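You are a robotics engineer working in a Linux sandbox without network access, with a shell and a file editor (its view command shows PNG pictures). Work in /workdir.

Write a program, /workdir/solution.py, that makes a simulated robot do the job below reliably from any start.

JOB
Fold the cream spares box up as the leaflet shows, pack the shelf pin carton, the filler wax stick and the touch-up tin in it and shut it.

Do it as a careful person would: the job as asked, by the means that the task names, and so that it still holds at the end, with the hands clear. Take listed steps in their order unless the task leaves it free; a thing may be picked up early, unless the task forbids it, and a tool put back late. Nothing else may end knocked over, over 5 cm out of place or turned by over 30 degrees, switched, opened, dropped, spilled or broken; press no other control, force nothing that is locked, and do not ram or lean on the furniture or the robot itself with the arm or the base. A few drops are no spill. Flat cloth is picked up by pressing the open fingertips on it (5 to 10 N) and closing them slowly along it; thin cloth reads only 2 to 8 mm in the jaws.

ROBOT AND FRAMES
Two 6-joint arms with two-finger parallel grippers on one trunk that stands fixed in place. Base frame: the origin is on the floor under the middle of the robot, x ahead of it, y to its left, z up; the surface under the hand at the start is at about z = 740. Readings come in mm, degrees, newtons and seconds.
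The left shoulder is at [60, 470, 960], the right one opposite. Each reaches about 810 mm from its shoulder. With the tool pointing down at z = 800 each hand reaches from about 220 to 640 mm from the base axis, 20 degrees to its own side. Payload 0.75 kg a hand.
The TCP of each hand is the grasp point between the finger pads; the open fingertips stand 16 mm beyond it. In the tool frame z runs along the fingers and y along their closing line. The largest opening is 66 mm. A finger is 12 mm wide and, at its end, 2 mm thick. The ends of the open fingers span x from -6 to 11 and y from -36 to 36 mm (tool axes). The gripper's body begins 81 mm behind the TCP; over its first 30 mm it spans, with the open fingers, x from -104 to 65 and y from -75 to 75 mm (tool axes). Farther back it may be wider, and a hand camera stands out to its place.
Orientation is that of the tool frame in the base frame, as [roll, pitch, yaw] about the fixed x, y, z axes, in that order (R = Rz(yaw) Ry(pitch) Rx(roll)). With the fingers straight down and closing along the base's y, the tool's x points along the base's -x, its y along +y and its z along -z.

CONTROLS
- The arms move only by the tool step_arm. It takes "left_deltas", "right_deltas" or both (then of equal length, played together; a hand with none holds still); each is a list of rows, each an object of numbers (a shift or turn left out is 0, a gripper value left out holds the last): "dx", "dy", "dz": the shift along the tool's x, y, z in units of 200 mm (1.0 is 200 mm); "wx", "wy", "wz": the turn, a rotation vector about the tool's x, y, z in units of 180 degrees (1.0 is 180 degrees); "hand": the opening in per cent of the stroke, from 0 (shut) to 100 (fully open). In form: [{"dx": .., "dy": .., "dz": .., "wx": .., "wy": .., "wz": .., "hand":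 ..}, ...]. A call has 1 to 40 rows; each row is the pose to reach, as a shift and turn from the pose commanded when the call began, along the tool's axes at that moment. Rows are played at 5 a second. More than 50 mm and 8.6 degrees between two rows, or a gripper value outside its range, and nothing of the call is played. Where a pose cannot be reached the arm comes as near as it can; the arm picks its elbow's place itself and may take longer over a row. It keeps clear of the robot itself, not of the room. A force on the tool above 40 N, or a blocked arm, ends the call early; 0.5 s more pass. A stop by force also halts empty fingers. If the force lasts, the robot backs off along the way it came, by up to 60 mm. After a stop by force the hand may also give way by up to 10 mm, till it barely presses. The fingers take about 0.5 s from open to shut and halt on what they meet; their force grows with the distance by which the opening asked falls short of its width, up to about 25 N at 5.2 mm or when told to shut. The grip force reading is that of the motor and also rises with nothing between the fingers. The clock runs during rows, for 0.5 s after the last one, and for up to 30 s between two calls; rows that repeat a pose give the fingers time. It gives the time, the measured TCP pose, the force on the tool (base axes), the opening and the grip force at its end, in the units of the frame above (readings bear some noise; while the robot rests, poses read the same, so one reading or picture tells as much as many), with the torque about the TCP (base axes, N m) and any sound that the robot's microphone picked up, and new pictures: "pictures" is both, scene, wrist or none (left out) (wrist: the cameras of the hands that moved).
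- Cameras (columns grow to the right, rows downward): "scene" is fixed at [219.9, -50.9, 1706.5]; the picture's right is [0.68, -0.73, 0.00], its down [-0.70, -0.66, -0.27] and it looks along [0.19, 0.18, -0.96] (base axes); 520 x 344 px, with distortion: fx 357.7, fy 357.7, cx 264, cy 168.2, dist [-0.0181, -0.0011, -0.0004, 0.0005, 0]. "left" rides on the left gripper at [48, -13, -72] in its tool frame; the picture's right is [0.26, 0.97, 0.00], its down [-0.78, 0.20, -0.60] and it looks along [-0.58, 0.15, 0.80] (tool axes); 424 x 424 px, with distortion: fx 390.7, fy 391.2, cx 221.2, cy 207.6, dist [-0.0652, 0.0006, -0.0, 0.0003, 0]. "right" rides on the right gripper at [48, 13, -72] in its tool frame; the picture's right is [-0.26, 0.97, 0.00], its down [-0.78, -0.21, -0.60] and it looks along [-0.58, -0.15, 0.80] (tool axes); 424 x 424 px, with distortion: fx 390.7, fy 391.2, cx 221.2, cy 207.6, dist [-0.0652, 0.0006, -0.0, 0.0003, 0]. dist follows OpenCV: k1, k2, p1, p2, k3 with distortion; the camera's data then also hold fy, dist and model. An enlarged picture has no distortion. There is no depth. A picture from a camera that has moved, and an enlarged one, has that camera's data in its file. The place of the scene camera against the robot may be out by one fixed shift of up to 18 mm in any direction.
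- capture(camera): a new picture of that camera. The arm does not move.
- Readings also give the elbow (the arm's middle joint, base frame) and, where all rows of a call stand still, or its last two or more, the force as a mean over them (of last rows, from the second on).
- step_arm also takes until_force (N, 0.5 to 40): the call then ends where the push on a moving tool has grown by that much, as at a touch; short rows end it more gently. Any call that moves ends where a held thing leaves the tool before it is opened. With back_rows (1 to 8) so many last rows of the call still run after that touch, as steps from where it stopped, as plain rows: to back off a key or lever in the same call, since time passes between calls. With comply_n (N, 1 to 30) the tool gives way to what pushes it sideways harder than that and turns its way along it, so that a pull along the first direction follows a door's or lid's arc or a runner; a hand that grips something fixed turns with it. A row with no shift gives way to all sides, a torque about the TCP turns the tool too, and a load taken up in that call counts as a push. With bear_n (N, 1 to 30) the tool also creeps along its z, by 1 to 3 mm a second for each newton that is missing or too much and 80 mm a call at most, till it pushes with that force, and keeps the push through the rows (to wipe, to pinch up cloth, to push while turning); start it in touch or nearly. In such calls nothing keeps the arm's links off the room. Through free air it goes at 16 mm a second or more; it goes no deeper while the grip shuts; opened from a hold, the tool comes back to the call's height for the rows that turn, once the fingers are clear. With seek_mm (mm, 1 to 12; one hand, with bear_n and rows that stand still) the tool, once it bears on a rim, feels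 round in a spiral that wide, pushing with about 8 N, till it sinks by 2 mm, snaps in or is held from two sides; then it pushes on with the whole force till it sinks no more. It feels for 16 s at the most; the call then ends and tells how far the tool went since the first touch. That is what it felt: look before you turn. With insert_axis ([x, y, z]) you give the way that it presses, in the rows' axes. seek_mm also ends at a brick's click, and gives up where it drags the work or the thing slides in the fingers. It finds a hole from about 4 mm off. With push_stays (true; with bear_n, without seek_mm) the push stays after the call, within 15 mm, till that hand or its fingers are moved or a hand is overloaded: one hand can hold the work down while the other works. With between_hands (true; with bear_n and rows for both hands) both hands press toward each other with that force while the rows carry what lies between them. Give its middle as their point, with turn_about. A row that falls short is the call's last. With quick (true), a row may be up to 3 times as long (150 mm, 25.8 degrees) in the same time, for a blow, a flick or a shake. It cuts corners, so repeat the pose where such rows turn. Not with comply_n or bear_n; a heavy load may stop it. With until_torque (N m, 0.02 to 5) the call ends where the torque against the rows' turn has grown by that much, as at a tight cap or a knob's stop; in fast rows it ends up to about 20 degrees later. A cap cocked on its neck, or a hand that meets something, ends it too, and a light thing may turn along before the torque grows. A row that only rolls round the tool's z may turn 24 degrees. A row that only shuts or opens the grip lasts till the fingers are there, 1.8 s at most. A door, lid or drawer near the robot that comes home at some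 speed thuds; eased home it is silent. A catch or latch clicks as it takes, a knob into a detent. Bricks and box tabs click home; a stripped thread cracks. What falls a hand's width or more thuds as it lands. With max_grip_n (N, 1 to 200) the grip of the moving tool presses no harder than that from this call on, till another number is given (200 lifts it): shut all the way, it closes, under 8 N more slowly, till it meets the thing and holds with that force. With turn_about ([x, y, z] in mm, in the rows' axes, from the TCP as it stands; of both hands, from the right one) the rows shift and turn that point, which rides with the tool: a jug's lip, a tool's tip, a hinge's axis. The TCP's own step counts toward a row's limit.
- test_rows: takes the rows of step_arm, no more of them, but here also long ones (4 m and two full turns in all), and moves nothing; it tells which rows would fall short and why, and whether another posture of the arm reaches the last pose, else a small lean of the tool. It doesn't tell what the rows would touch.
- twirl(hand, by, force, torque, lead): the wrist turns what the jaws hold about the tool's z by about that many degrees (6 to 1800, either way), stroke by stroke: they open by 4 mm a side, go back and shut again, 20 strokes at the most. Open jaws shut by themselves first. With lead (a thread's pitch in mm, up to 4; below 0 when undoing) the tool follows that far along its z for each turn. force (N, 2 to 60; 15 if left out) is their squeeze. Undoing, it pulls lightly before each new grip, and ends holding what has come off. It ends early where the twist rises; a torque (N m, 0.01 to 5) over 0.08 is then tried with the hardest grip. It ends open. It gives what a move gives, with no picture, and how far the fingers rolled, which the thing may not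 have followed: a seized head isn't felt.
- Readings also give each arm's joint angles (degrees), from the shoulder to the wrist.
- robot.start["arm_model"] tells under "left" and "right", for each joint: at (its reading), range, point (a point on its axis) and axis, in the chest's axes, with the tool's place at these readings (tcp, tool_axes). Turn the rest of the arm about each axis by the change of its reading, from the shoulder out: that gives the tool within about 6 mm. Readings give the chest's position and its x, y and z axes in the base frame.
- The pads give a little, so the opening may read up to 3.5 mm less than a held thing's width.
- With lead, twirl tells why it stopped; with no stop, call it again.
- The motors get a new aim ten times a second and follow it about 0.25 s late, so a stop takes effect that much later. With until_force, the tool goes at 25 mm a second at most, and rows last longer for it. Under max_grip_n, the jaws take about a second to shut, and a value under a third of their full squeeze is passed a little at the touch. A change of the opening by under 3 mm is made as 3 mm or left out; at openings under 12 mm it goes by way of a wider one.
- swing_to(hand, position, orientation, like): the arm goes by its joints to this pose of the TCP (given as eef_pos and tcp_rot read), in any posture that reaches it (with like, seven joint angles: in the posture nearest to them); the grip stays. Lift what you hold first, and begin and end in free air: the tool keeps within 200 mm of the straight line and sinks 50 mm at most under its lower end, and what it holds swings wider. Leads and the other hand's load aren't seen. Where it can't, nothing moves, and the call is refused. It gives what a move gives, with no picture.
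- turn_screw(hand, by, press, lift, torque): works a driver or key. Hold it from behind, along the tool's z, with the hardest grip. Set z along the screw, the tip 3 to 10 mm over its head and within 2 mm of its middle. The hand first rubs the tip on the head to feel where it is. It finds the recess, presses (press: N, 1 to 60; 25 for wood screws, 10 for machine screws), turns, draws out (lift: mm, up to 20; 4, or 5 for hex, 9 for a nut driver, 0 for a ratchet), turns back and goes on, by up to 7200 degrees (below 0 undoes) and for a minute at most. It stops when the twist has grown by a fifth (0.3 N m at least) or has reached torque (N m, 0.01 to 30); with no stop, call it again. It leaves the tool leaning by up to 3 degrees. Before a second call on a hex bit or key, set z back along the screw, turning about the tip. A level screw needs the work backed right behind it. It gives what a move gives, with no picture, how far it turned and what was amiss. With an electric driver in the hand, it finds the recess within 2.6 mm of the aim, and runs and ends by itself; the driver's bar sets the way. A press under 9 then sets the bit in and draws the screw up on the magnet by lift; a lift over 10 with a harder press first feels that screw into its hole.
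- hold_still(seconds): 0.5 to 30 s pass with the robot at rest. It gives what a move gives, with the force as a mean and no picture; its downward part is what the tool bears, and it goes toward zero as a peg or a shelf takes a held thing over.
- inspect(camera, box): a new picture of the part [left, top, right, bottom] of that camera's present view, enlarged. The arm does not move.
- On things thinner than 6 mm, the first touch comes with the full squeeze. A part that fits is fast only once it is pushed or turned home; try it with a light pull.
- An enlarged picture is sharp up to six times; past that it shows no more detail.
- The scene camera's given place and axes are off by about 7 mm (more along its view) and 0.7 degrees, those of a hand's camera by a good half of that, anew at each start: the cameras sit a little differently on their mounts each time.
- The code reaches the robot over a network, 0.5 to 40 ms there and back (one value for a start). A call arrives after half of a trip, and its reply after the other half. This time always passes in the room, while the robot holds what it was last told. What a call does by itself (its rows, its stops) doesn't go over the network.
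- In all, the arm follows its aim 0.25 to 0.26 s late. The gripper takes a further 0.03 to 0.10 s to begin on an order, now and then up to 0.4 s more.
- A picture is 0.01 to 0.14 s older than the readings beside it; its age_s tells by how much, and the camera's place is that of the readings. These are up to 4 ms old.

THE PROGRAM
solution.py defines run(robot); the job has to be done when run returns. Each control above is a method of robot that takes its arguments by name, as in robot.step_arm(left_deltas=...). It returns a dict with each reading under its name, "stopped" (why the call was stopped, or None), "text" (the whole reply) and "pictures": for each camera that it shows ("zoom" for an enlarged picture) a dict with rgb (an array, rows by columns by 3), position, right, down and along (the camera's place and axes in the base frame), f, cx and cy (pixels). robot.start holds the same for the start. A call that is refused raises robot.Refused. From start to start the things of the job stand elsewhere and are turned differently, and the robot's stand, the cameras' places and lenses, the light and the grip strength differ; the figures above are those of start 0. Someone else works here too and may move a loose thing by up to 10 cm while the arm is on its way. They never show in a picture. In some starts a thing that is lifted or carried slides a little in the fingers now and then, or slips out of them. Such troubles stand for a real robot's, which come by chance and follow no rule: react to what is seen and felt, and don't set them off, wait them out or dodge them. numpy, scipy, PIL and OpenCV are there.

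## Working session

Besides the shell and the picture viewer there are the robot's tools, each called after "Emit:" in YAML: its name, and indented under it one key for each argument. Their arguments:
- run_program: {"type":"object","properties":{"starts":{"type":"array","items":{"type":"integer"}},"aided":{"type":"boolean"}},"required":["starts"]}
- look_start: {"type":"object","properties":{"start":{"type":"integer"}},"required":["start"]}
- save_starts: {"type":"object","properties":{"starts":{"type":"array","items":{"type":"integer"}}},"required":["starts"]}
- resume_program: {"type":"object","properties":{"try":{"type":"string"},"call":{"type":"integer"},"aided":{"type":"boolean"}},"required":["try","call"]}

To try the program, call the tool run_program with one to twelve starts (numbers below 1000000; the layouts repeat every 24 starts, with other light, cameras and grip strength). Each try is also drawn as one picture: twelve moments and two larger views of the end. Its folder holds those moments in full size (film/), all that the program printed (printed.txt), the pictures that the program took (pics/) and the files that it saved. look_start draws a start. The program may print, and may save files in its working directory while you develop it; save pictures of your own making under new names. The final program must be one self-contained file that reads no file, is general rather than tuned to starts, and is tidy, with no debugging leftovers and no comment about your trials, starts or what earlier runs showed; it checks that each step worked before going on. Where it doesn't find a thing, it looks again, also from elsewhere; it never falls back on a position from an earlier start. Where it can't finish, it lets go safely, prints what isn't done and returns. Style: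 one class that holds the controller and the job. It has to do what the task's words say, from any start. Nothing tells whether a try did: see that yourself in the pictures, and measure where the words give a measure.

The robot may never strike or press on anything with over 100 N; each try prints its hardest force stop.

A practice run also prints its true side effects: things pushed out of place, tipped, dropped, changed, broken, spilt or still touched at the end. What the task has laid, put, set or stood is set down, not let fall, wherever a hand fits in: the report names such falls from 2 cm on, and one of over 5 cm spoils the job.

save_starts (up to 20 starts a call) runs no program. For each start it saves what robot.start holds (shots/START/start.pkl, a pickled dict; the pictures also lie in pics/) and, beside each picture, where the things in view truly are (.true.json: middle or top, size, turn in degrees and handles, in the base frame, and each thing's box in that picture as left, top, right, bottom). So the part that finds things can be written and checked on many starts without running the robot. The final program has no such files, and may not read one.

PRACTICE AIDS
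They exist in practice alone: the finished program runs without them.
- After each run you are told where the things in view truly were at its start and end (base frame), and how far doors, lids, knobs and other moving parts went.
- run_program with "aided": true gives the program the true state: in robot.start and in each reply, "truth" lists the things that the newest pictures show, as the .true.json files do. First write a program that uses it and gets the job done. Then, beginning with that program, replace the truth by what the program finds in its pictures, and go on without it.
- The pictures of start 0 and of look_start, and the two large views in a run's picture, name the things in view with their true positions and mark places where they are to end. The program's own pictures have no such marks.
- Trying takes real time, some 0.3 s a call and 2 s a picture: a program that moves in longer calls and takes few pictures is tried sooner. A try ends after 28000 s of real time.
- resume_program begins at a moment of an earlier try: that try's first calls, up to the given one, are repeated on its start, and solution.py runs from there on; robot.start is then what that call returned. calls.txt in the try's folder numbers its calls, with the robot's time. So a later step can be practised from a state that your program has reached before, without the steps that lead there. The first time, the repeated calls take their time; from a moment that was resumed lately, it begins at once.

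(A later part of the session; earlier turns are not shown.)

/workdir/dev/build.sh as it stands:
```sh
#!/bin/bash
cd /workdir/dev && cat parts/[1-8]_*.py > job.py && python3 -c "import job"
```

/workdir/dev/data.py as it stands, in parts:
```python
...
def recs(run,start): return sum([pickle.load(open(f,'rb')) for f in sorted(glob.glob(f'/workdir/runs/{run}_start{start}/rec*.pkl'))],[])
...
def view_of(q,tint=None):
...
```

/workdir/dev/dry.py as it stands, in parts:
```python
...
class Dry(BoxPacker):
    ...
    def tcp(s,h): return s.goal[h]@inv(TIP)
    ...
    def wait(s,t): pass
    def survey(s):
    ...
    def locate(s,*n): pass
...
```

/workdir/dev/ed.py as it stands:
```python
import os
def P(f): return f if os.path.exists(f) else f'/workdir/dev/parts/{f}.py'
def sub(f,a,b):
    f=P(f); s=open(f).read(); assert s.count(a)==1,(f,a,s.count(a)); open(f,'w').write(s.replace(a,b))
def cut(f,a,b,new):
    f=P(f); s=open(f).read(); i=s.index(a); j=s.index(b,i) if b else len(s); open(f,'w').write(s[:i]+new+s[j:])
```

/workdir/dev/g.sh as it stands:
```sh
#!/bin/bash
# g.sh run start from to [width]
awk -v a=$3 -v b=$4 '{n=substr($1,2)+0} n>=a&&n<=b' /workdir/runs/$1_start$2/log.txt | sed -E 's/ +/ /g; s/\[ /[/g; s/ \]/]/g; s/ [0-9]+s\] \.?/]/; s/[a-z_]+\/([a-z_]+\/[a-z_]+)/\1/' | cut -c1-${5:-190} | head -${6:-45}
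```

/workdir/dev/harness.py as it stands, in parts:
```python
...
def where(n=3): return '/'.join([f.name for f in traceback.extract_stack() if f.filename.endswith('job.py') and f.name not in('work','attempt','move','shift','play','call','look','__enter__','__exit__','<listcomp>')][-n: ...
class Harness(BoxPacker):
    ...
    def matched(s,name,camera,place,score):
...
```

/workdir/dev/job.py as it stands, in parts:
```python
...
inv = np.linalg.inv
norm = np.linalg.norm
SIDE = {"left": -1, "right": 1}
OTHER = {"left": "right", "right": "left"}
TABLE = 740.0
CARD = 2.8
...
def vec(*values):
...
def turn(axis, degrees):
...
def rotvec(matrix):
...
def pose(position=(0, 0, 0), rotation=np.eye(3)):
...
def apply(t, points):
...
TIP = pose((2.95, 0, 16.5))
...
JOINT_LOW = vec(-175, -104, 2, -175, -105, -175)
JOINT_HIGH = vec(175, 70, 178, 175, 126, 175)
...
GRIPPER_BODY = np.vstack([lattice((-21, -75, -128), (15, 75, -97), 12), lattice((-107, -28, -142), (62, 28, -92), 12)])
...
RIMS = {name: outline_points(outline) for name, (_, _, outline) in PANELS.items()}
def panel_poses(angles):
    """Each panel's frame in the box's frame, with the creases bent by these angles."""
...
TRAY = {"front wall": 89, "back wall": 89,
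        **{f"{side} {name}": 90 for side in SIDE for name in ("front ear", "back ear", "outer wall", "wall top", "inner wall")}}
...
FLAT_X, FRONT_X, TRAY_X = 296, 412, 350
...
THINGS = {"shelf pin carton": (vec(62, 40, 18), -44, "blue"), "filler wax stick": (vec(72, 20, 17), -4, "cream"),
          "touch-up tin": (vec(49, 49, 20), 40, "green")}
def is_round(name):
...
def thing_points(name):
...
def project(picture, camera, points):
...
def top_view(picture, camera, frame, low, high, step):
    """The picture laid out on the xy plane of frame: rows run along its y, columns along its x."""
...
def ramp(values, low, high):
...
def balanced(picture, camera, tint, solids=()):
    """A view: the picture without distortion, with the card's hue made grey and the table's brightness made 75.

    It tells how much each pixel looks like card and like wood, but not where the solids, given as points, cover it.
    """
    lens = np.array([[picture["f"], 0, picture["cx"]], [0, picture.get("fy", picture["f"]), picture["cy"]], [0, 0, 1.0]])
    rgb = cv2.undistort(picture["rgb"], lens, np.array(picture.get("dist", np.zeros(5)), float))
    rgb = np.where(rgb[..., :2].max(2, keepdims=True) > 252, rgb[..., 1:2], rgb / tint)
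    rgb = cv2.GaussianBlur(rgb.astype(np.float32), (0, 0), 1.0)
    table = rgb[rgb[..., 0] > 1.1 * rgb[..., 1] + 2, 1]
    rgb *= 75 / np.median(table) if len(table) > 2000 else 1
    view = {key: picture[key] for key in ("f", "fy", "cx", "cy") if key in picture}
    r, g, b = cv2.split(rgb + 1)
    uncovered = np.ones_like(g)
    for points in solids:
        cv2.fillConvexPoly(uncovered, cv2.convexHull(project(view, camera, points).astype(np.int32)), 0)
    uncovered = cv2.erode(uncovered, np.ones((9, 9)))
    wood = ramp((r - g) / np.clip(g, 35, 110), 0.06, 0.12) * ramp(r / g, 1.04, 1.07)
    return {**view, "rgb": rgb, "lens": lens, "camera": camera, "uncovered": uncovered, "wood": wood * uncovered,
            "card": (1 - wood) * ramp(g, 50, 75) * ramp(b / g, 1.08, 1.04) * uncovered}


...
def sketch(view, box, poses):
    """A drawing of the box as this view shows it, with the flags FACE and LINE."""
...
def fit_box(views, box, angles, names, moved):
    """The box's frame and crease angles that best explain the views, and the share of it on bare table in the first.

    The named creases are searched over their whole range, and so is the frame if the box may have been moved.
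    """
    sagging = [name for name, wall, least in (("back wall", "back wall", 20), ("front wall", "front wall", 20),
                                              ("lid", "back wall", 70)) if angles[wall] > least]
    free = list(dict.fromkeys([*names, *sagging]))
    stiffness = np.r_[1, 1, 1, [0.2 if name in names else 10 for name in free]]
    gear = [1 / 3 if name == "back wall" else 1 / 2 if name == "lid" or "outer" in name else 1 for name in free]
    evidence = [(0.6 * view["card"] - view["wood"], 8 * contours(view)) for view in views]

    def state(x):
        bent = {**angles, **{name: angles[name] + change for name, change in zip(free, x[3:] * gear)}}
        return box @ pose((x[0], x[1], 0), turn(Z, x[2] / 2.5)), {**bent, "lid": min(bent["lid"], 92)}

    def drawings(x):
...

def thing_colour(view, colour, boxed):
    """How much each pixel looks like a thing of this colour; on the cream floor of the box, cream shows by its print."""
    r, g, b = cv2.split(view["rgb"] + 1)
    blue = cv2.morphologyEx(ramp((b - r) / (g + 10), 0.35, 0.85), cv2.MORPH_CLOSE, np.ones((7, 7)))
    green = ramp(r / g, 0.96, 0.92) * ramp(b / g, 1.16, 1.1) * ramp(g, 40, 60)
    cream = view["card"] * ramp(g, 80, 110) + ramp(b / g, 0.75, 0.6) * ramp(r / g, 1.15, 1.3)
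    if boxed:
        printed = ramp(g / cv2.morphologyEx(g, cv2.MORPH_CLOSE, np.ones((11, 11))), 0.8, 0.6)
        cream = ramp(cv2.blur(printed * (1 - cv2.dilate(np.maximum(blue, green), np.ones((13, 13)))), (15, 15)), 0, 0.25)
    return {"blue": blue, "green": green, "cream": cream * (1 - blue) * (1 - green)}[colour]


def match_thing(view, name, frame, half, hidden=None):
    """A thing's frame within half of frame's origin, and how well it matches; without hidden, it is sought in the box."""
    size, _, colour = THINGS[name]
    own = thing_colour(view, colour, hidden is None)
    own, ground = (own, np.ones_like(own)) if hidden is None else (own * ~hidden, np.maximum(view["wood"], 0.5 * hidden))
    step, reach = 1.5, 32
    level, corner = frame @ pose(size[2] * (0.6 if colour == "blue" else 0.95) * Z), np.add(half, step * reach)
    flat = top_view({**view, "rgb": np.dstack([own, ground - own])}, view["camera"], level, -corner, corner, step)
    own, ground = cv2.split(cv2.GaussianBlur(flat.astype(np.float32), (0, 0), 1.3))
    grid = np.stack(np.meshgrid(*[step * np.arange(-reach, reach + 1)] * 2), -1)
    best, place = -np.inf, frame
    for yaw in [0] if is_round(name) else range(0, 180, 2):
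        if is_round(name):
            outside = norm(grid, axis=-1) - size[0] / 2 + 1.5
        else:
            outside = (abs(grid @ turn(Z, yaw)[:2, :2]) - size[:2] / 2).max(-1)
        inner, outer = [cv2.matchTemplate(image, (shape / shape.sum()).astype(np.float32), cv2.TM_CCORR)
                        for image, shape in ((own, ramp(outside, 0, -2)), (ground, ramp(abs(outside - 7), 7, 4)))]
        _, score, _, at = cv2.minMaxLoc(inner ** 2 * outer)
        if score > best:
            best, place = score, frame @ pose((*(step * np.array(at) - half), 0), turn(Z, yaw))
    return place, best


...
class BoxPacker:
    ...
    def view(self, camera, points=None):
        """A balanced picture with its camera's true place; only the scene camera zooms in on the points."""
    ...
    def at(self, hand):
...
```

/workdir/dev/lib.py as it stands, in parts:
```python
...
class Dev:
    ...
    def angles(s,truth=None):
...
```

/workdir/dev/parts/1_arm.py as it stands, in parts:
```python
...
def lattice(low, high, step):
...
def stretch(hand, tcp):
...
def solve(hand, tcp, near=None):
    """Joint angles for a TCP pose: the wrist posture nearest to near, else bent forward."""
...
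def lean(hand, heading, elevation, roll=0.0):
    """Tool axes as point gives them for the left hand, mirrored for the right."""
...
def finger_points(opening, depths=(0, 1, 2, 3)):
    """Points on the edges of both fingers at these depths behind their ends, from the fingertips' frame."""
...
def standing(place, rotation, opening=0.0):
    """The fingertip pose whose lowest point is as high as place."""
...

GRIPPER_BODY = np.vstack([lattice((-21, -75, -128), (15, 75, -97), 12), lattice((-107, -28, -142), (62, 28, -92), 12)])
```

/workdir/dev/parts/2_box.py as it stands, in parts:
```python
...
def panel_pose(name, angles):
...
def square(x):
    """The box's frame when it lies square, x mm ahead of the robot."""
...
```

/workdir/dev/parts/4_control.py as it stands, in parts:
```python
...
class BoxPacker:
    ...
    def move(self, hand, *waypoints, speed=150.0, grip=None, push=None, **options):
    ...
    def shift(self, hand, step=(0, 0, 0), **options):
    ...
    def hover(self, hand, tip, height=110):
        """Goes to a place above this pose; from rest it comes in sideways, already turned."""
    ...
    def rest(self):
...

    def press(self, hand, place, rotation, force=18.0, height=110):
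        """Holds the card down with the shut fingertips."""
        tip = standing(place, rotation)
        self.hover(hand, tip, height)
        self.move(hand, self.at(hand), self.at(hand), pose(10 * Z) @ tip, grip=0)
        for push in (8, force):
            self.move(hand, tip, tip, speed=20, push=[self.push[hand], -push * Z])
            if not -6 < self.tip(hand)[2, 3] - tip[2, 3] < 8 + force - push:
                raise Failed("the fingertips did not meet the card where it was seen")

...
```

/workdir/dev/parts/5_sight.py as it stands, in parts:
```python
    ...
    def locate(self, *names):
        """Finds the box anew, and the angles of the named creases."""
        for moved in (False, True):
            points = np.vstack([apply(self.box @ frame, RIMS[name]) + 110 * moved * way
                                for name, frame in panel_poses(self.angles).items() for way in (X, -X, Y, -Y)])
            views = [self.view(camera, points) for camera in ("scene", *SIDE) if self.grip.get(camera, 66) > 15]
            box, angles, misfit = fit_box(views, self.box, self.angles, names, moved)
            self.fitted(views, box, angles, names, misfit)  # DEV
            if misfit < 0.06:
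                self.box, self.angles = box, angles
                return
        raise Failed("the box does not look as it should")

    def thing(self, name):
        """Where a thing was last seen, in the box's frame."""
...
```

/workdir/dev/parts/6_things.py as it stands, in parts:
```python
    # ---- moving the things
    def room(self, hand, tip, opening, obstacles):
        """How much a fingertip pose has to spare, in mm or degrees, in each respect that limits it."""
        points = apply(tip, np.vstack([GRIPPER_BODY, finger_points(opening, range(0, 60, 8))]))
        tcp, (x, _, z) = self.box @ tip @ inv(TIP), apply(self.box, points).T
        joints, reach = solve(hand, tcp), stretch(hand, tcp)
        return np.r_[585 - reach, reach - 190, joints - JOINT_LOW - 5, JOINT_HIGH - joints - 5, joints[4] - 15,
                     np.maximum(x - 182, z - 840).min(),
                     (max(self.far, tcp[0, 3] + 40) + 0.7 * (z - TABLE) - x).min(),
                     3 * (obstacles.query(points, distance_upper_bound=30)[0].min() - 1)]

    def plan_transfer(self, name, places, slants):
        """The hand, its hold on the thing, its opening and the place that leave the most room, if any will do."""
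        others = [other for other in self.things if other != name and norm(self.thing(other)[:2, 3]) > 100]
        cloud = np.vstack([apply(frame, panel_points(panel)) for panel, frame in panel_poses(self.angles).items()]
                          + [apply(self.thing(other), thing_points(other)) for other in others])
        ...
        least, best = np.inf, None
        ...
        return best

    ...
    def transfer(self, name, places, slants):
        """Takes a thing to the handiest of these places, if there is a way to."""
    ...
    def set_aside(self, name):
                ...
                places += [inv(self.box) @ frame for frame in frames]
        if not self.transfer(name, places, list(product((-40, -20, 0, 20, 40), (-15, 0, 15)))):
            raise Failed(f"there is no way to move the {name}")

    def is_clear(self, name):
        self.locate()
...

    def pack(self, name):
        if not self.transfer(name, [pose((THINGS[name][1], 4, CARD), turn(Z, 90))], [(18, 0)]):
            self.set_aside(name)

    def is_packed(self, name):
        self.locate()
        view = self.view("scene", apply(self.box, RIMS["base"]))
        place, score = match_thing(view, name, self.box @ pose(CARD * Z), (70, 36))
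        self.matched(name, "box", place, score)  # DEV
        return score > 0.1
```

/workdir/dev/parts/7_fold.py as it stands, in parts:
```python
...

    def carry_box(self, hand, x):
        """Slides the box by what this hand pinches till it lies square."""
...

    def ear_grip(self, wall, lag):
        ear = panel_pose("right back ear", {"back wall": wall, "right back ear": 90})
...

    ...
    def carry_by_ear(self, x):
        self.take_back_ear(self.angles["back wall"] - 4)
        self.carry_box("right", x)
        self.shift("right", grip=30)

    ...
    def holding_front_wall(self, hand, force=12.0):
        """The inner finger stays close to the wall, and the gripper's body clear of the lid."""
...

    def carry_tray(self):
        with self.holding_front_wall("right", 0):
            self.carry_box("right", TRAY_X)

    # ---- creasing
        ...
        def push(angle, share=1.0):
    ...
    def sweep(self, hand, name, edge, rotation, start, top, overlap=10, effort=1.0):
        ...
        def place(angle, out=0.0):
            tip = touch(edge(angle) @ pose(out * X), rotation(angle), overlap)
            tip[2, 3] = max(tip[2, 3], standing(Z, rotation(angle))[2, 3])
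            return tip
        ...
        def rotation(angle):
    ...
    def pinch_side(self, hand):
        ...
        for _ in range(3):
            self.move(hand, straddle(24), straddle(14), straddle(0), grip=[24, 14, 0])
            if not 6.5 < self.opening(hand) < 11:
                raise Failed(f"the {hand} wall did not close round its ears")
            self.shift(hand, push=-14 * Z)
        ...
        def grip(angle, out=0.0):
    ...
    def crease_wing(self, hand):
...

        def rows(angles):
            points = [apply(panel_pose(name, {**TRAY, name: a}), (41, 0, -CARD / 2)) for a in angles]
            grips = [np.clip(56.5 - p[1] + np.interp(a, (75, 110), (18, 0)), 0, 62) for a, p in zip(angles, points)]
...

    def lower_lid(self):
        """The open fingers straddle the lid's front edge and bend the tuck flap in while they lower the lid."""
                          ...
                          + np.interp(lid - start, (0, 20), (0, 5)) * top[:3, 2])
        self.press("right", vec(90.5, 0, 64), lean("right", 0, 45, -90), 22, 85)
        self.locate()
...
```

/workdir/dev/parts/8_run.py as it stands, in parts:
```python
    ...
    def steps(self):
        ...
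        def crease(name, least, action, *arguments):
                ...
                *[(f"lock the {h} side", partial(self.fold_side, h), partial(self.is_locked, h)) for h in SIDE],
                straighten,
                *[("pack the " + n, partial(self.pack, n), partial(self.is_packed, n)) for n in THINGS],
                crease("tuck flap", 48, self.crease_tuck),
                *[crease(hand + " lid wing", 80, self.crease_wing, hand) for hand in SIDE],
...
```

```bash
cd /workdir/dev && python3 - <<'E'
from ed import *
sub('3_pictures','''    rgb = np.where(rgb[..., :2].max(2, keepdims=True) > 252, rgb[..., 1:2], rgb / tint)
''','''    burnt = (rgb[..., :2].max(2) > 252) & (rgb[..., 1] > 205)
    rgb = np.where(burnt[..., None], rgb[..., 1:2], rgb / tint)
''')
sub('3_pictures','''    wood = ramp((r - g) / np.clip(g, 35, 110), 0.06, 0.12) * ramp(r / g, 1.04, 1.07)
    return {**view, "rgb": rgb, "lens": lens, "camera": camera, "uncovered": uncovered, "wood": wood * uncovered,
            "card": (1 - wood) * ramp(g, 50, 75) * ramp(b / g, 1.08, 1.04) * uncovered}
''','''    brown, yellow = ramp((r - g) / np.clip(g, 35, 110), 0.06, 0.12) * ramp(r / g, 1.04, 1.07), ramp(b / g, 0.82, 0.72)
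    return {**view, "rgb": rgb, "lens": lens, "camera": camera, "uncovered": uncovered,
            "wood": brown * (1 - yellow) * uncovered, "orange": brown * yellow * uncovered,
            "card": (1 - brown) * ramp(g, 50, 75) * ramp(b / g, 1.08, 1.04) * uncovered}
''')
sub('3_pictures','It tells how much each pixel looks like card and like wood, but not where the solids, given as points, cover it.','It tells how much each pixel looks like wood, orange wax or card, but not where the solids (points) cover it.')
sub('3_pictures','''    sagging = [name for name, wall, least in (("back wall", "back wall", 20), ("front wall", "front wall", 20),
                                              ("lid", "back wall", 70)) if angles[wall] > least]
    free = list(dict.fromkeys([*names, *sagging]))
''','''    locked = all(angles[side + " outer wall"] > 80 for side in SIDE)
    sagging = [wall for wall in ("back wall", "front wall") if angles[wall] > 20 and not locked]
    free = list(dict.fromkeys([*names, *sagging] + ["lid"] * int(angles["back wall"] > 70)))
''')
cut('3_pictures','def thing_colour','    step, reach = 1.5, 32','''def thing_colour(view, colour, boxed):
    """How much each pixel looks like a thing of this colour; on the cream floor of the box, cream shows by its print."""
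    r, g, b = cv2.split(view["rgb"] + 1)
    blue = cv2.morphologyEx(ramp((b - r) / (g + 10), 0.35, 0.85), cv2.MORPH_CLOSE, np.ones((7, 7)))
    green = ramp(r / g, 0.96, 0.92) * ramp(b / g, 1.16, 1.1) * ramp(g, 40, 60)
    cream = view["card"] * ramp(g, 80, 110)
    if boxed:
        printed = ramp(g / cv2.morphologyEx(g, cv2.MORPH_CLOSE, np.ones((11, 11))), 0.8, 0.6)
        cream = ramp(cv2.blur(printed * (1 - cv2.dilate(np.maximum(blue, green), np.ones((13, 13)))), (15, 15)), 0, 0.25)
    return {"blue": blue, "green": green, "cream": np.maximum(cream * (1 - blue) * (1 - green), view["orange"])}[colour]


def match_thing(view, name, frame, half, hidden=None):
    """A thing's frame within half of frame's origin, and how well it matches; without hidden, it is sought in the box."""
    size, _, colour = THINGS[name]
    own = thing_colour(view, colour, hidden is None)
    evidence, unsure = np.dstack([own, 1 - own]), 0.35
    if hidden is not None:
        arms = unsure * (1 - view["wood"]) * ramp(view["rgb"].max(2), 85, 70)
        evidence = np.dstack([np.maximum(own, arms), np.maximum(view["wood"], arms) - own])
        evidence[hidden] = unsure
''')
sub('3_pictures','''    flat = top_view({**view, "rgb": np.dstack([own, ground - own])}, view["camera"], level, -corner, corner, step)
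''','''    flat = unsure + top_view({**view, "rgb": evidence - unsure}, view["camera"], level, -corner, corner, step)
''')
E
./build.sh; cat > t_things.py <<'E'
from data import *
import job
np.set_printoptions(precision=1,suppress=True,linewidth=200)
run=sys.argv[1]
for st in eval(sys.argv[2]):
    out={}
    for r in recs(run,st):
        spot=r['tag'] and r['tag'][0]=='spot'; packed=not r['tag'] and 'is_packed' in r['where']
        if not(spot or packed): continue
        v=view_of(r); hidden=(sketch(v,r['box'],panel_poses(r['angles']))>0)|(v['uncovered']==0)
        for name in ([r['tag'][2]] if spot else THINGS):
            if name not in r['items']: continue
            x=r['items'][name]; T=r['gauge']@pose((*x['centre'][:2],x['foot_top_z'][0]),turn(Z,x['yaw']))
            def err(p): D=inv(T)@p; return np.r_[D[:2,3],0 if is_round(name) else (rotvec(D[:3,:3])[2]+90)%180-90]
            if packed:
                p,s=match_thing(v,name,r['box']@pose(CARD*Z),(70,36)); inside=(abs((inv(r['box'])@T)[:2,3])<(85,54)).all()
                out.setdefault((name[-4:],'box','T' if inside else 'F'),[]).append((s,r['n'],abs(err(p)).max() if inside else 0)); continue
            px=project(v,v['camera'],T[:3,3]); vis=(px>0).all() and (px<v['wood'].shape[::-1]).all()
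            if vis:
                p,s=match_thing(v,name,pose((*T[:2,3],r['box'][2,3])),(30,30),hidden); out.setdefault((name[-4:],r['cam'][0]=='s','T'),[]).append((s,r['n'],abs(err(p)).max()))
            m=np.zeros(hidden.shape,np.uint8); cv2.fillConvexPoly(m,cv2.convexHull(project(v,v['camera'],apply(T,thing_points(name)*1.25)).astype(np.int32)),1)
            if vis: v['rgb'][m>0]=(90,75,70); v['wood'][m>0]=1; v['card'][m>0]=0; v['orange'][m>0]=0
            c=v['camera']; mid=c[:3,3]+c[:3,:3]@vec((v['wood'].shape[1]/2-v['cx'])/v['f'],(v['wood'].shape[0]/2-v['cy'])/v['f'],1)*(c[2,3]-740)/-c[2,2]
            wide=r['cam']=='scene' and v['f']<700
            for fr,h in ([(pose((430,y,740)),280) for y in(250,-250)] if wide else [(pose((*mid[:2],740)),70 if r['cam']=='scene' else 140)]):
                p,s=match_thing(v,name,fr,(h,h),hidden); out.setdefault((name[-4:],r['cam'][0]=='s','F'),[]).append((s,r['n'],0))
    print(st,' | '.join(f"{k[0]} {'box' if k[1]=='box' else 'scn' if k[1] else 'hnd'} {k[2]} "+(f"{min(v)[0]:.2f}@{min(v)[1]} e{max(x[2] for x in v):.0f}" if k[2]=='T' else f"{max(v)[0]:.2f}@{max(v)[1]}") for k,v in sorted(out.items(),key=str)),flush=True)
E
(python3 t_things.py 057 '[2,3,4,6]' > ../tmp/o1 & python3 t_things.py 057 '[8,7,10,13]' > ../tmp/o2; wait); cat ../tmp/o1 ../tmp/o2
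```

```text
2  tin box F 0.00@767 |  tin box T 0.84@825 e1 |  tin hnd F 0.08@212 |  tin hnd T 0.28@220 e4 |  tin scn F 0.09@189 |  tin scn T 0.10@189 e3 | rton box F 0.00@735 | rton box T 0.73@825 e2 | rton hnd F 0.08@128 | rton hnd T 0.72@131 e2 | rton scn F 0.08@68 | rton scn T 0.59@68 e1 | tick box F 0.02@735 | tick box T 0.42@825 e6 | tick hnd F 0.09@771 | tick hnd T 0.61@774 e2 | tick scn F 0.08@75 | tick scn T 0.76@182 e5
3  tin box F 0.00@795 |  tin box T 0.85@820 e1 |  tin hnd F 0.08@799 |  tin hnd T 0.74@802 e1 |  tin scn F 0.08@85 |  tin scn T 0.68@86 e2 | rton box F 0.00@731 | rton box T 0.85@820 e2 | rton hnd F 0.08@95 | rton hnd T 0.62@666 e3 | rton scn F 0.08@699 | rton scn T 0.60@71 e2 | tick box F 0.05@659 | tick box T 0.46@820 e8 | tick hnd F 0.09@767 | tick hnd T 0.59@770 e1 | tick scn F 0.08@78 | tick scn T 0.52@78 e3
4  tin box F 0.00@706 |  tin box T 0.79@765 e1 |  tin hnd F 0.08@743 |  tin hnd T 0.70@746 e0 |  tin scn F 0.08@86 |  tin scn T 0.68@86 e1 | rton box F 0.00@674 | rton box T 0.68@765 e2 | rton hnd F 0.08@95 | rton hnd T 0.57@95 e3 | rton scn F 0.08@71 | rton scn T 0.69@71 e1 | tick box F 0.03@699 | tick box T 0.54@765 e6 | tick hnd F 0.08@138 | tick hnd T 0.55@141 e3 | tick scn F 0.08@78 | tick scn T 0.67@160 e5
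6  tin box F 0.00@701 |  tin box T 0.76@726 e1 |  tin hnd F 0.07@705 |  tin hnd T 0.75@708 e0 |  tin scn F 0.08@86 |  tin scn T 0.63@85 e1 | rton box F 0.00@636 | rton box T 0.68@726 e2 | rton hnd F 0.08@640 | rton hnd T 0.65@643 e2 | rton scn F 0.08@71 | rton scn T 0.67@71 e2 | tick box F 0.06@636 | tick box T 0.22@726 e9 | tick hnd F 0.08@672 | tick hnd T 0.57@104 e1 | tick scn F 0.08@78 | tick scn T 0.68@96 e3
8  tin box F 0.00@922 |  tin hnd F 0.07@140 |  tin hnd T 0.74@143 e1 |  tin scn F 0.08@85 |  tin scn T 0.70@85 e1 | rton box F 0.00@693 | rton box T 0.65@922 e2 | rton hnd F 0.08@101 | rton hnd T 0.63@700 e2 | rton scn F 0.08@71 | rton scn T 0.59@122 e2 | tick box F 0.06@693 | tick box T 0.61@922 e1 | tick hnd F 0.08@771 | tick hnd T 0.04@926 e31 | tick scn F 0.08@780 | tick scn T 0.06@932 e31
7  tin box F 0.00@656 |  tin box T 0.81@746 e1 |  tin hnd F 0.08@107 |  tin hnd T 0.76@110 e2 |  tin scn F 0.08@86 |  tin scn T 0.65@85 e0 | rton box F 0.00@631 | rton box T 0.59@746 e1 | rton hnd F 0.08@635 | rton hnd T 0.64@638 e1 | rton scn F 0.08@71 | rton scn T 0.69@71 e0 | tick box F 0.02@663 | tick box T 0.26@746 e4 | tick hnd F 0.08@668 | tick hnd T 0.55@671 e3 | tick scn F 0.08@78 | tick scn T 0.72@96 e2
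10  tin box F 0.00@695 |  tin box T 0.77@727 e1 |  tin hnd F 0.08@114 |  tin hnd T 0.74@709 e2 |  tin scn F 0.08@85 |  tin scn T 0.67@85 e1 | rton box F 0.00@638 | rton box T 0.66@695 e2 | rton hnd F 0.07@642 | rton hnd T 0.69@645 e3 | rton scn F 0.08@71 | rton scn T 0.72@71 e2 | tick box F 0.04@663 | tick box T 0.30@727 e7 | tick hnd F 0.08@674 | tick hnd T 0.59@677 e1 | tick scn F 0.08@99 | tick scn T 0.27@96 e3
13  tin box F 0.00@671 |  tin box T 0.75@728 e0 |  tin hnd F 0.08@707 |  tin hnd T 0.76@710 e1 |  tin scn F 0.08@85 |  tin scn T 0.63@86 e1 | rton box F 0.00@639 | rton box T 0.69@728 e2 | rton hnd F 0.08@643 | rton hnd T 0.63@98 e3 | rton scn F 0.08@119 | rton scn T 0.41@116 e4 | tick box F 0.06@639 | tick box T 0.28@728 e11 | tick hnd F 0.09@675 | tick hnd T 0.65@678 e2 | tick scn F 0.09@78 | tick scn T 0.72@130 e5
```

```bash
cd /workdir/dev && python3 - <<'E'
from ed import *
sub('1_arm','''GRIPPER_BODY = np.vstack([lattice((-21, -75, -128), (15, 75, -97), 12), lattice((-107, -28, -142), (62, 28, -92), 12)])
''','''GRIPPER_BODY = np.vstack([lattice((-21, -75, -128), (15, 75, -85), 12), lattice((-107, -28, -142), (62, 28, -92), 12),
                          lattice((-31, -28, -230), (25, 28, -154), 14)])
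''')
cut('6_things','    def room(','    def plan_transfer','''    def room(self, hand, tip, opening, obstacles):
        """How much a fingertip pose and the way down to it have to spare, in mm or degrees, in each respect."""
        body, fingers = apply(tip, GRIPPER_BODY), apply(tip, finger_points(opening, range(0, 60, 3)))
        tcp, (x, _, z) = self.box @ tip @ inv(TIP), apply(self.box, np.vstack([body, fingers])).T
        joints, reach = solve(hand, tcp), stretch(hand, tcp)
        gaps = [obstacles.query(np.vstack([points, points + 50 * Z]), distance_upper_bound=25)[0].min() - margin
                for points, margin in ((body, 10), (fingers, 2.5))]
        return np.r_[585 - reach, reach - 190, joints - JOINT_LOW - 5, JOINT_HIGH - joints - 5, joints[4] - 15,
                     np.maximum(x - 182, z - 840).min(),
                     (max(self.far, tcp[0, 3] + 40) + 0.7 * (z - TABLE) - x).min(), 3 * min(gaps)]

''')
cut('6_things','''        if not self.transfer(name, places, list(product''','    def is_clear','''        return self.transfer(name, places, list(product((-40, -20, 0, 20, 40), (-15, 0, 15))))

''')
cut('6_things','    def pack(',None,'''    def pack(self, name):
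        """A thing that cannot go straight in is first laid handier, or the tray is drawn away from it."""
        place = pose((THINGS[name][1], 4, CARD), turn(Z, 90))
        if not (self.transfer(name, [place], [(18, 0)]) or self.set_aside(name)):
            hand = "right" if self.thing(name)[0, 3] < 0 else "left"
            self.carry_tray(hand, square(TRAY_X) @ pose(45 * SIDE[hand] * X))

    def is_packed(self, name):
        self.locate()
        view = self.view("scene", apply(self.box, RIMS["base"]))
        place, score = match_thing(view, name, self.box @ pose(CARD * Z), (70, 36))
        self.matched(name, "box", place, score)  # DEV
        return score > (0.06 if norm(self.thing(name)[:2, 3]) < 70 else 0.13)

''')
cut('7_fold','    def carry_box','    def ear_grip','''    def carry_box(self, hand, frame):
        """Slides the box to this frame by what the hand pinches."""
        gap = inv(self.box) @ frame
        gap[2, 3] = 0
        self.move(hand, gap @ self.at(hand), speed=80)
        self.box = self.box @ gap

''')
sub('7_fold','self.carry_box("right", x)','self.carry_box("right", square(x))')
sub('7_fold','''    def carry_tray(self):
        with self.holding_front_wall("right", 0):
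            self.carry_box("right", TRAY_X)
''','''    def carry_tray(self, hand="right", frame=square(TRAY_X)):
        with self.holding_front_wall(hand, 0):
            self.carry_box(hand, frame)
''')
sub('7_fold','standing(Z, rotation(angle))','standing(3.5 * Z, rotation(angle))')
sub('7_fold','''grip=[24, 14, 0])
            if not 6.5''','''grip=[24, 14, 0])
            self.wait(0.5)
            if not 6.5''')
cut('7_fold','''        def rows(angles):
            points = [apply(panel_pose(name, {**TRAY''','    def lower_lid','''        def row(angle):
            wing = panel_pose(name, {**TRAY, name: angle})
            u, v, _ = apply(wing, (43, 0, -CARD / 2))
            opening = np.clip(56.5 - v + np.interp(angle, (75, 110), (18, 0)), 0, 62)
            return (pose((u, v + opening / 2, 114), rotation), opening,
                    wing[:3, 2] * np.interp(angle, (0, 15, 85, 115), (0, 4, 4, 0)))

        with self.holding_front_wall(OTHER[hand]):
            tips, grips, pushes = zip(*map(row, np.linspace(0, 153, 18)))
            self.hover(hand, pose((50 * SIDE[hand], 25, 0)) @ tips[0], 114)
            self.move(hand, self.at(hand), self.at(hand), pose(25 * Y) @ tips[0], grip=grips[0])
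            self.move(hand, *tips, grip=grips, push=pushes)
            self.wait(8)
            self.move(hand, *tips[:7:-1], grip=grips[:7:-1])
            self.shift(hand, 70 * SIDE[hand] * X)

''')
sub('7_fold','''self.press("right", vec(90.5, 0, 64), lean("right", 0, 45, -90), 22, 85)''','''self.press("right", vec(89, 0, 64), lean("right", 0, 12), 20, 85, 50)''')
sub('4_control','''force=18.0, height=110):
        """Holds the card down with the shut fingertips."""
        tip = standing(place, rotation)
        self.hover(hand, tip, height)
        self.move(hand, self.at(hand), self.at(hand), pose(10 * Z) @ tip, grip=0)''','''force=18.0, height=110, opening=0):
        """Holds the card down with the fingertips."""
        tip = standing(place, rotation)
        self.hover(hand, tip, height)
        self.move(hand, self.at(hand), self.at(hand), pose(10 * Z) @ tip, grip=opening)''')
sub('5_sight','''            views = [self.view(camera, points) for camera in ("scene", *SIDE) if self.grip.get(camera, 66) > 15]
''','''            free = [hand for hand in SIDE if self.grip[hand] > 15 and not self.push[hand].any()]
            views = [self.view(camera, points) for camera in ("scene", *free)]
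''')
sub('8_run','''                crease("tuck flap", 48''','''                straighten,
                crease("tuck flap", 48''')
E
./build.sh; BW=46 python3 dry.py '[18]' 'lid|wing|pack' 8 | cut -c1-250; python3 dry.py 'range(24)' NOTHING | cut -c1-200
```

```text
18 carton>[330, 340] stick>[490, 340] tin>[330, -340] carton>l stick>l tin>r 
   pack/transfer/carry l.finger-left inner wall=6 r.finger-right inner wall=8
   crease_wing/holding_front_wall r.finger-front wall=0 l.finger-front wall=0
   crease_wing/hover r.finger-front wall=0 l.finger-front wall=0
   crease_wing r.finger-front wall=0 l.finger-lid=0 l.finger-left lid wing=-1 l.finger-front wall=0 r.finger-lid=0 r.finger-right lid wing=-1
   lower_lid l.finger-tuck flap=0 l.cam-tuck flap=5 l.rail-tuck flap=0
   lower_lid/withdraw l.finger-tuck flap=1
0 tin>[490, -300] carton>l stick>l tin>r 
1 carton>[410, 340] stick>[330, 420] carton>l stick>l tin>r 
2 carton>[450, 340] stick>[330, 340] carton>l stick>l tin>r 
3 carton>[530, 300] carton>l stick>l tin>r 
4 carton>[410, 340] stick>[530, 300] carton>l stick>l tin>r 
5 carton>l stick>l tin>r 
6 stick>[450, 340] carton>l stick>l tin>r 
7 tin>[490, -300] carton>l stick>[530, 380] stick>l tin>r 
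8 carton>[370, 340] tin>[410, -340] carton>l stick>l tin>r 
9 carton>[330, 340] stick>[450, 340] tin>[450, -340] carton>l stick>l tin>r 
10 tin>[490, -300] carton>l stick>l tin>r 
11 carton>[330, 340] stick>[450, 340] carton>l stick>l tin>r 
12 carton>[490, 340] stick>[330, 340] tin>[330, -340] carton>l stick>l tin>r 
13 carton>[490, 340] carton>l stick>l tin>r 
14 carton>[490, 340] tin>[490, -300] carton>l stick>[450, 340] stick>l tin>r 
15 carton>[410, 340] stick>[530, 300] tin>[410, -340] carton>l stick>l tin>r 
16 carton>l stick>l tin>r 
17 tin>[410, -340] carton>l stick>l tin>r 
18 carton>[330, 340] stick>[490, 340] tin>[330, -340] carton>l stick>l tin>r 
19 carton>[370, 340] stick>[490, 340] carton>l stick>l tin>r 
20 carton>[530, 300] tin>[410, -340] carton>l stick>l tin>r 
21 stick>[490, 340] tin>[490, -300] carton>l stick>l tin>r 
22 carton>[330, 340] carton>l stick>l tin>r 
23 tin>[330, -340] carton>l stick>l tin>r 
```

```bash
cd /workdir/dev && cat > t_plan.py <<'E'
from dry import *
import time
rng=np.random.default_rng(int(sys.argv[1])); res=[]
d=Dry(18,5); d.survey(); d.on=False; d.rest(); d.angles.update(TRAY)
for k in range(24):
    name=list(THINGS)[k%3]; g=1 if 'tin' in name else -1; d.box=square(TRAY_X); d.plans=[]
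    fr=pose((0,rng.uniform(-40,40),0),turn(Z,90+rng.normal()*35)); gap=rng.uniform(0,45)
    fr[0,3]=g*(95+gap+abs(apply(fr,thing_points(name))[:,0]).max())
    d.things={name:d.box@fr}; t=time.time(); n=0
    while n<4 and not d.is_packed(name): d.pack(name); d.rest(); n+=1
    res.append((name[-4:],round(gap),fr[:2,3].round().tolist(),round(rotvec(fr[:3,:3])[2]),n,d.is_packed(name),d.box[1,3].round(),d.plans,round(time.time()-t)))
for r in sorted(res): print(*r)
E
python3 t_plan.py 1
```

```text
 tin 18 [138.0, -4.0] 91 1 True 0.0 ['tin>r'] 0
 tin 22 [141.0, 37.0] 99 2 True 0.0 ['tin>[370, -340]', 'tin>r'] 2
 tin 24 [144.0, 37.0] 24 2 True 0.0 ['tin>[370, -340]', 'tin>r'] 2
 tin 25 [144.0, 26.0] 110 2 True 0.0 ['tin>[370, -340]', 'tin>r'] 2
 tin 29 [149.0, -18.0] 92 1 True 0.0 ['tin>r'] 0
 tin 36 [156.0, 23.0] 61 1 True 0.0 ['tin>r'] 0
 tin 38 [157.0, 7.0] 87 1 True 0.0 ['tin>r'] 0
 tin 41 [161.0, 22.0] 161 1 True 0.0 ['tin>r'] 0
rton 6 [-134.0, 1.0] 119 2 True 0.0 ['carton>[370, 340]', 'carton>l'] 0
rton 13 [-143.0, 18.0] 51 2 True 0.0 ['carton>[330, 340]', 'carton>l'] 1
rton 21 [-144.0, -37.0] 72 2 True 0.0 ['carton>[410, 340]', 'carton>l'] 0
rton 24 [-140.0, -38.0] 91 2 True 0.0 ['carton>[450, 340]', 'carton>l'] 0
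rton 34 [-153.0, -24.0] 81 2 True 0.0 ['carton>[450, 340]', 'carton>l'] 1
rton 34 [-151.0, 1.0] 93 1 True 0.0 ['carton>l'] 0
rton 38 [-167.0, -25.0] 121 1 True 0.0 ['carton>l'] 0
rton 44 [-163.0, -18.0] 97 1 True 0.0 ['carton>l'] 0
tick 14 [-122.0, -14.0] 84 2 True 0.0 ['stick>[330, 340]', 'stick>l'] 0
tick 19 [-141.0, 36.0] 122 2 True 0.0 ['stick>[330, 340]', 'stick>l'] 0
tick 21 [-127.0, 29.0] 89 2 True 0.0 ['stick>[330, 340]', 'stick>l'] 0
tick 28 [-160.0, 1.0] 164 1 True 0.0 ['stick>l'] 0
tick 31 [-148.0, -28.0] 111 2 True 0.0 ['stick>[450, 340]', 'stick>l'] 1
tick 36 [-146.0, -23.0] 98 1 True 0.0 ['stick>l'] 0
tick 38 [-146.0, -35.0] 94 2 True 0.0 ['stick>[450, 340]', 'stick>l'] 1
tick 44 [-172.0, -18.0] 135 1 True 0.0 ['stick>l'] 0
```

Emit:
resume_program:
  try: "057_start3"
  call: 858
  aided: true

```text
start 3: the program ran to its end; ended at 1501 s after 154 calls; force stops 0; side effects: none; picture: runs/058_start3/film.png
truly, at the start (base frame, mm): cream spares box middle [297.0, -77.0, 741.0], turned -63.0 degrees; shelf pin carton middle [399.0, 189.0, 749.0], turned 141.0 degrees; cream spares box inside top [300.0, -75.0, 743.0], turned -63.0 degrees; filler wax stick middle [425.0, 324.0, 748.0], turned 144.0 degrees; touch-up tin middle [286.0, -371.0, 750.0], turned -156.0 degrees; cream spares box right wall top middle [368.0, -217.0, 741.0], turned to 0.0 degrees (shut 90.0, open 0.0); cream spares box right inner wall middle [383.0, -247.0, 741.0], turned to 0.0 degrees (shut 90.0, open 0.0); cream spares box right outer wall middle [353.0, -187.0, 741.0], turned to -0.0 degrees (shut 90.0, open 0.0); cream spares box right back ear middle [422.0, -140.0, 741.0], turned to 0.0 degrees (shut 90.0, open 0.0); cream spares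 box right front ear middle [274.0, -216.0, 741.0], turned to -0.0 degrees (shut 90.0, open 0.0); cream spares box right lid wing middle [494.0, -94.0, 741.0], turned to 0.0 degrees (shut 90.0, open 0.0); cream spares box back wall middle [372.0, -38.0, 741.0], turned to -0.0 degrees (shut 90.0, open 0.0); cream spares box left back ear middle [319.0, 62.0, 741.0], turned to 0.0 degrees (shut 90.0, open 0.0); cream spares box left lid wing middle [399.0, 92.0, 741.0], turned to 0.0 degrees (shut 90.0, open 0.0); cream spares box front wall middle [222.0, -115.0, 741.0], turned to 0.0 degrees (shut 90.0, open 0.0); cream spares box left inner wall middle [210.0, 93.0, 741.0], turned to 0.0 degrees (shut 90.0, open 0.0)
truly, at the end (base frame, mm): cream spares box middle [356.0, -5.0, 741.0], turned -91.0 degrees; cream spares box right wall top middle [355.0, -95.0, 803.0], turned to 87.9 degrees (shut 90.0, open 0.0); cream spares box left wall top middle [358.0, 85.0, 803.0], turned to 87.5 degrees (shut 90.0, open 0.0); cream spares box right outer wall middle [355.0, -98.0, 772.0], turned to 89.6 degrees (shut 90.0, open 0.0); cream spares box left outer wall middle [358.0, 89.0, 772.0], turned to 89.5 degrees (shut 90.0, open 0.0); cream spares box right inner wall middle [355.0, -91.0, 773.0], turned to 91.4 degrees (shut 90.0, open 0.0); cream spares box right lid wing middle [356.0, -86.0, 778.0], turned to 92.2 degrees (shut 90.0, open 0.0); cream spares box left inner wall middle [358.0, 82.0, 773.0], turned to 91.8 degrees (shut 90.0, open 0.0); cream spares box right front ear middle [324.0, -94.0, 771.0], turned to 90.0 degrees (shut 90.0, open 0.0); cream spares box left lid wing middle [359.0, 77.0, 778.0], turned to 91.8 degrees (shut 90.0, open 0.0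); cream spares box lid middle [357.0, -5.0, 800.0], turned to 91.5 degrees (shut 90.0, open 0.0); cream spares box back wall middle [410.0, -6.0, 772.0], turned to 91.1 degrees (shut 90.0, open 0.0); cream spares box tuck flap middle [305.0, -4.0, 771.0], turned to 88.1 degrees (shut 90.0, open 0.0); cream spares box front wall middle [302.0, -4.0, 772.0], turned to 89.4 degrees (shut 90.0, open 0.0)
truly, parts that move: cream spares box right wall top turns from 90 (shut) to 0 (open) degrees: 0 at the start, 0 to 98.8 on the way, 87.9 at the end; cream spares box right inner wall turns from 90 (shut) to 0 (open) degrees: 0 at the start, 0 to 107.9 on the way, 91.4 at the end; cream spares box right outer wall turns from 90 (shut) to 0 (open) degrees: -0 at the start, -0 to 90.5 on the way, 89.6 at the end; cream spares box right back ear turns from 90 (shut) to 0 (open) degrees: 0 at the start, 0 to 172 on the way, 90.1 at the end; cream spares box right front ear turns from 90 (shut) to 0 (open) degrees: -0 at the start, -24.4 to 162.2 on the way, 90 at the end; cream spares box right lid wing turns from 90 (shut) to 0 (open) degrees: 0 at the start, 0 to 155.7 on the way, 92.2 at the end; cream spares box back wall turns from 90 (shut) to 0 (open) degrees: -0 at the start, -0 to 91.1 on the way, 91.1 at the end; cream spares box left back ear turns from 90 (shut) to 0 (open) degrees: 0 at the start, 0 to 172 on the way, 89.5 at the end
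The box is folded, packed and shut.
```

```bash
cd /workdir/dev; ./g.sh 058 3 0 2000 170 200 | grep -E 'crease_wing [lr]|DO|lower_lid|!|rest/withdraw.*BOX' | head -50
```

```text
[868]DO fold the left lid wing 1
[880] crease_wing l [-121. 87.6 112.] e [4. -3.5 -2.] F [-1 -8 2] w 16.9
[881] crease_wing l [-46.6 45.7 112.7] e [-2.3 -0.3 -1.3] F [-3 -8 2] w 21.2 LW=155 LID=-2
[883] crease_wing l [-97.2 44.4 115.7] e [-0.5 -0.7 1.7] F [0 -5 0] w 57.6 LW=92
[884] crease_wing l [-168. 46.6 114.4] e [-1.4 1.5 0.4] F [1 7 -4] w 57.6
[899]DONE 22 fold the left lid wing x 1 LW=92 LID=-1 box [366.9 3.3] -101.8
[904]DO fold the right lid wing 1
[916] crease_wing r [125. 89.3 112.8] e [0. -1.7 -1.2] F [3 -4 3] w 16.7
[917] crease_wing r [45.5 46.1 112.5] e [1.2 0.1 -1.5] F [4 -3 2] w 21.4 RW=156
[919] crease_wing r [95.5 44.5 113.9] e [-1.2 -0.7 -0.1] F [-4 3 -4] w 57.2 RW=92
[920] crease_wing r [165.1 45.9 113.3] e [-1.6 0.8 -0.7] F [-2 4 -4] w 57.2
[935]DONE 23 fold the right lid wing x 1 RW=92 box [365.4 3.1] -101.6
[940]DO straighten the box 1
[962]DONE 24 straighten the box x 1 box [352. -3.] -90.6
[967]DO tuck the lid in 1
[970] lower_lid/press r [89.1 0.8 78.7] e [0.1 0.8 -0.5] F [2 -2 4] w 50.0
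[971] lower_lid/press r [88.9 1.1 70.] e [-0.1 1.1 0.8] F [2 0 10] w 50.0
[972] lower_lid/press r [89.3 2.6 69.5] e [0.3 2.6 0.4] F [2 -1 22] w 50.0
[975]V lower_lid/locate mis=0.016 [-0.1 0.9 0.1]
[977] lower_lid/hover l [-18.7 47. 216.5] e [1.3 -1.3 -0.8] F [-10 -7 -2] w 66.1
[978] lower_lid l [-19.6 -24.9 67.8] e [0.4 -0.9 -1.1] F [1 -2 9] w 41.6 LID=74 TUCK=118
[979] lower_lid l [-19. -31.3 69.4] e [1. -4. -2.8] F [-9 -6 6] w 43.6 LID=83 TUCK=96
[980] lower_lid l [-19.8 -26.9 111.7] e [0.2 0.4 -0.5] F [1 0 -3] w 40.9
[981] lower_lid/withdraw l [-270.1 -26.6 113.4] e [-0.1 0.7 1.2] F [3 5 -1] w 40.9
[983] lower_lid/withdraw l [-322.4 12.1 225.] e [0.8 -2.5 -5.3] F [1 -1 -5] w 65.9
[992]DONE 25 tuck the lid in x 1 LID=83 TUCK=96 box [351. -3.] -90.6
[997]DO press the lid shut 1
[1012]DONE 26 press the lid shut x 1 LID=92 TUCK=88 box [351. -3.] -90.6
```

```bash
cd /workdir/dev; for s in 3 8 4; do grep -E 'drag_blank |is_square/locate|lay the blank' ../runs/057_start$s/log.txt | head -14 | sed -E 's/ +/ /g; s/\[ /[/g; s/ \]/]/g; s/ [0-9]+s\] \.?/]/' | grep BOXMOVE | cut -c1-220; echo; done
```

```text
[144] drag_blank l [-125.2 158.1 5.5] e [2.4 -5.8 0.2] F [-2 -8 15] w 0.0 r [71.4 59.8 5.6] e [0.1 -1. 0.2] F [3 5 6] w 0.0 BOXMOVE [-50.6 26.9] -20.35 tilt 0
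[145] drag_blank l [-127.2 163.8 20.9] e [0.3 -0. 0.5] F [5 2 -4] w 0.0 r [69.4 59.1 18.7] e [-1.9 -1.6 -1.7] F [-1 3 -5] w 0.0 BOXMOVE [-2.6 0.7] -0.92 tilt 0
[167] drag_blank l [-114.4 93.6 5.6] e [4.4 -5.3 0.3] F [0 -10 15] w 0.0 r [106.4 77.2 5.7] e [2.4 1.7 0.3] F [2 6 6] w 0.0 BOXMOVE [-9.4 2.3] -3.92 tilt 0
[168] drag_blank l [-118.8 99.4 20.1] e [-0. 0.4 -0.2] F [5 4 -6] w 0.0 r [104. 74.9 19.3] e [0.1 -0.6 -1.1] F [-1 4 -6] w 0.0 BOXMOVE [-2.3 0.5] -0.94 tilt 0
[190] drag_blank l [-115. 83.1 5.9] e [1.8 -2.1 0.6] F [8 3 8] w 0.0 r [107.8 83.3 5.3] e [0.6 1.3 -0.] F [8 -1 16] w 0.0 BOXMOVE [-2.5 0.3] -0.07 tilt 0

[178] drag_blank l [-117.8 20. 6.1] e [-3.1 1.3 0.8] F [-1 9 8] w 0.0 r [88.3 105.8 5.5] e [-0.7 -6.2 0.1] F [9 -7 19] w 0.0 BOXMOVE [9.6 -9.7] 17.24 tilt 0
[179] drag_blank l [-114.6 18.9 19.] e [0. 0.1 -1.4] F [1 4 -4] w 0.0 r [88.9 113.2 21.2] e [-0.1 1.2 0.8] F [-5 2 -5] w 0.0 BOXMOVE [1.4 0.7] 0.89 tilt 0
[201] drag_blank l [-112.1 63.4 5.6] e [-1.3 0.1 0.3] F [1 9 7] w 0.0 r [109.1 87.4 5.6] e [-2.5 -2.5 0.3] F [5 -10 16] w 0.0 BOXMOVE [4.9 -4.5] 4.59 tilt 0
[224] drag_blank l [-109.1 73.2 5.7] e [0.9 -2.2 0.4] F [1 8 6] w 0.0 r [111.3 82.2 5.5] e [-2.5 -1.7 0.2] F [-9 3 10] w 0.0 BOXMOVE [4.1 -3.5] 1.69 tilt 0

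[182] drag_blank l [-187.4 62.1 5.7] e [-1.3 0. 0.3] F [7 4 7] w 0.0 r [34.9 21.8 5.9] e [0.9 1. 0.6] F [3 5 7] w 0.0 BOXMOVE [-75.6 -34.4] -7.67 tilt 0
[183] drag_blank l [-186.2 63.7 21.3] e [-0.1 1.7 1.] F [4 4 -4] w 0.0 r [33.5 20.5 19.6] e [-0.5 -0.3 -0.8] F [-3 4 -5] w 0.0 BOXMOVE [-1.2 -1.] -0.45 tilt 0
[205] drag_blank l [-124.5 77.3 5.4] e [-0.4 -1.5 0.1] F [8 5 7] w 0.0 r [99.5 67.6 6.1] e [-0.3 -2.6 0.8] F [0 7 6] w 0.0 BOXMOVE [-15.1 -9.5] -2.38 tilt 0
```

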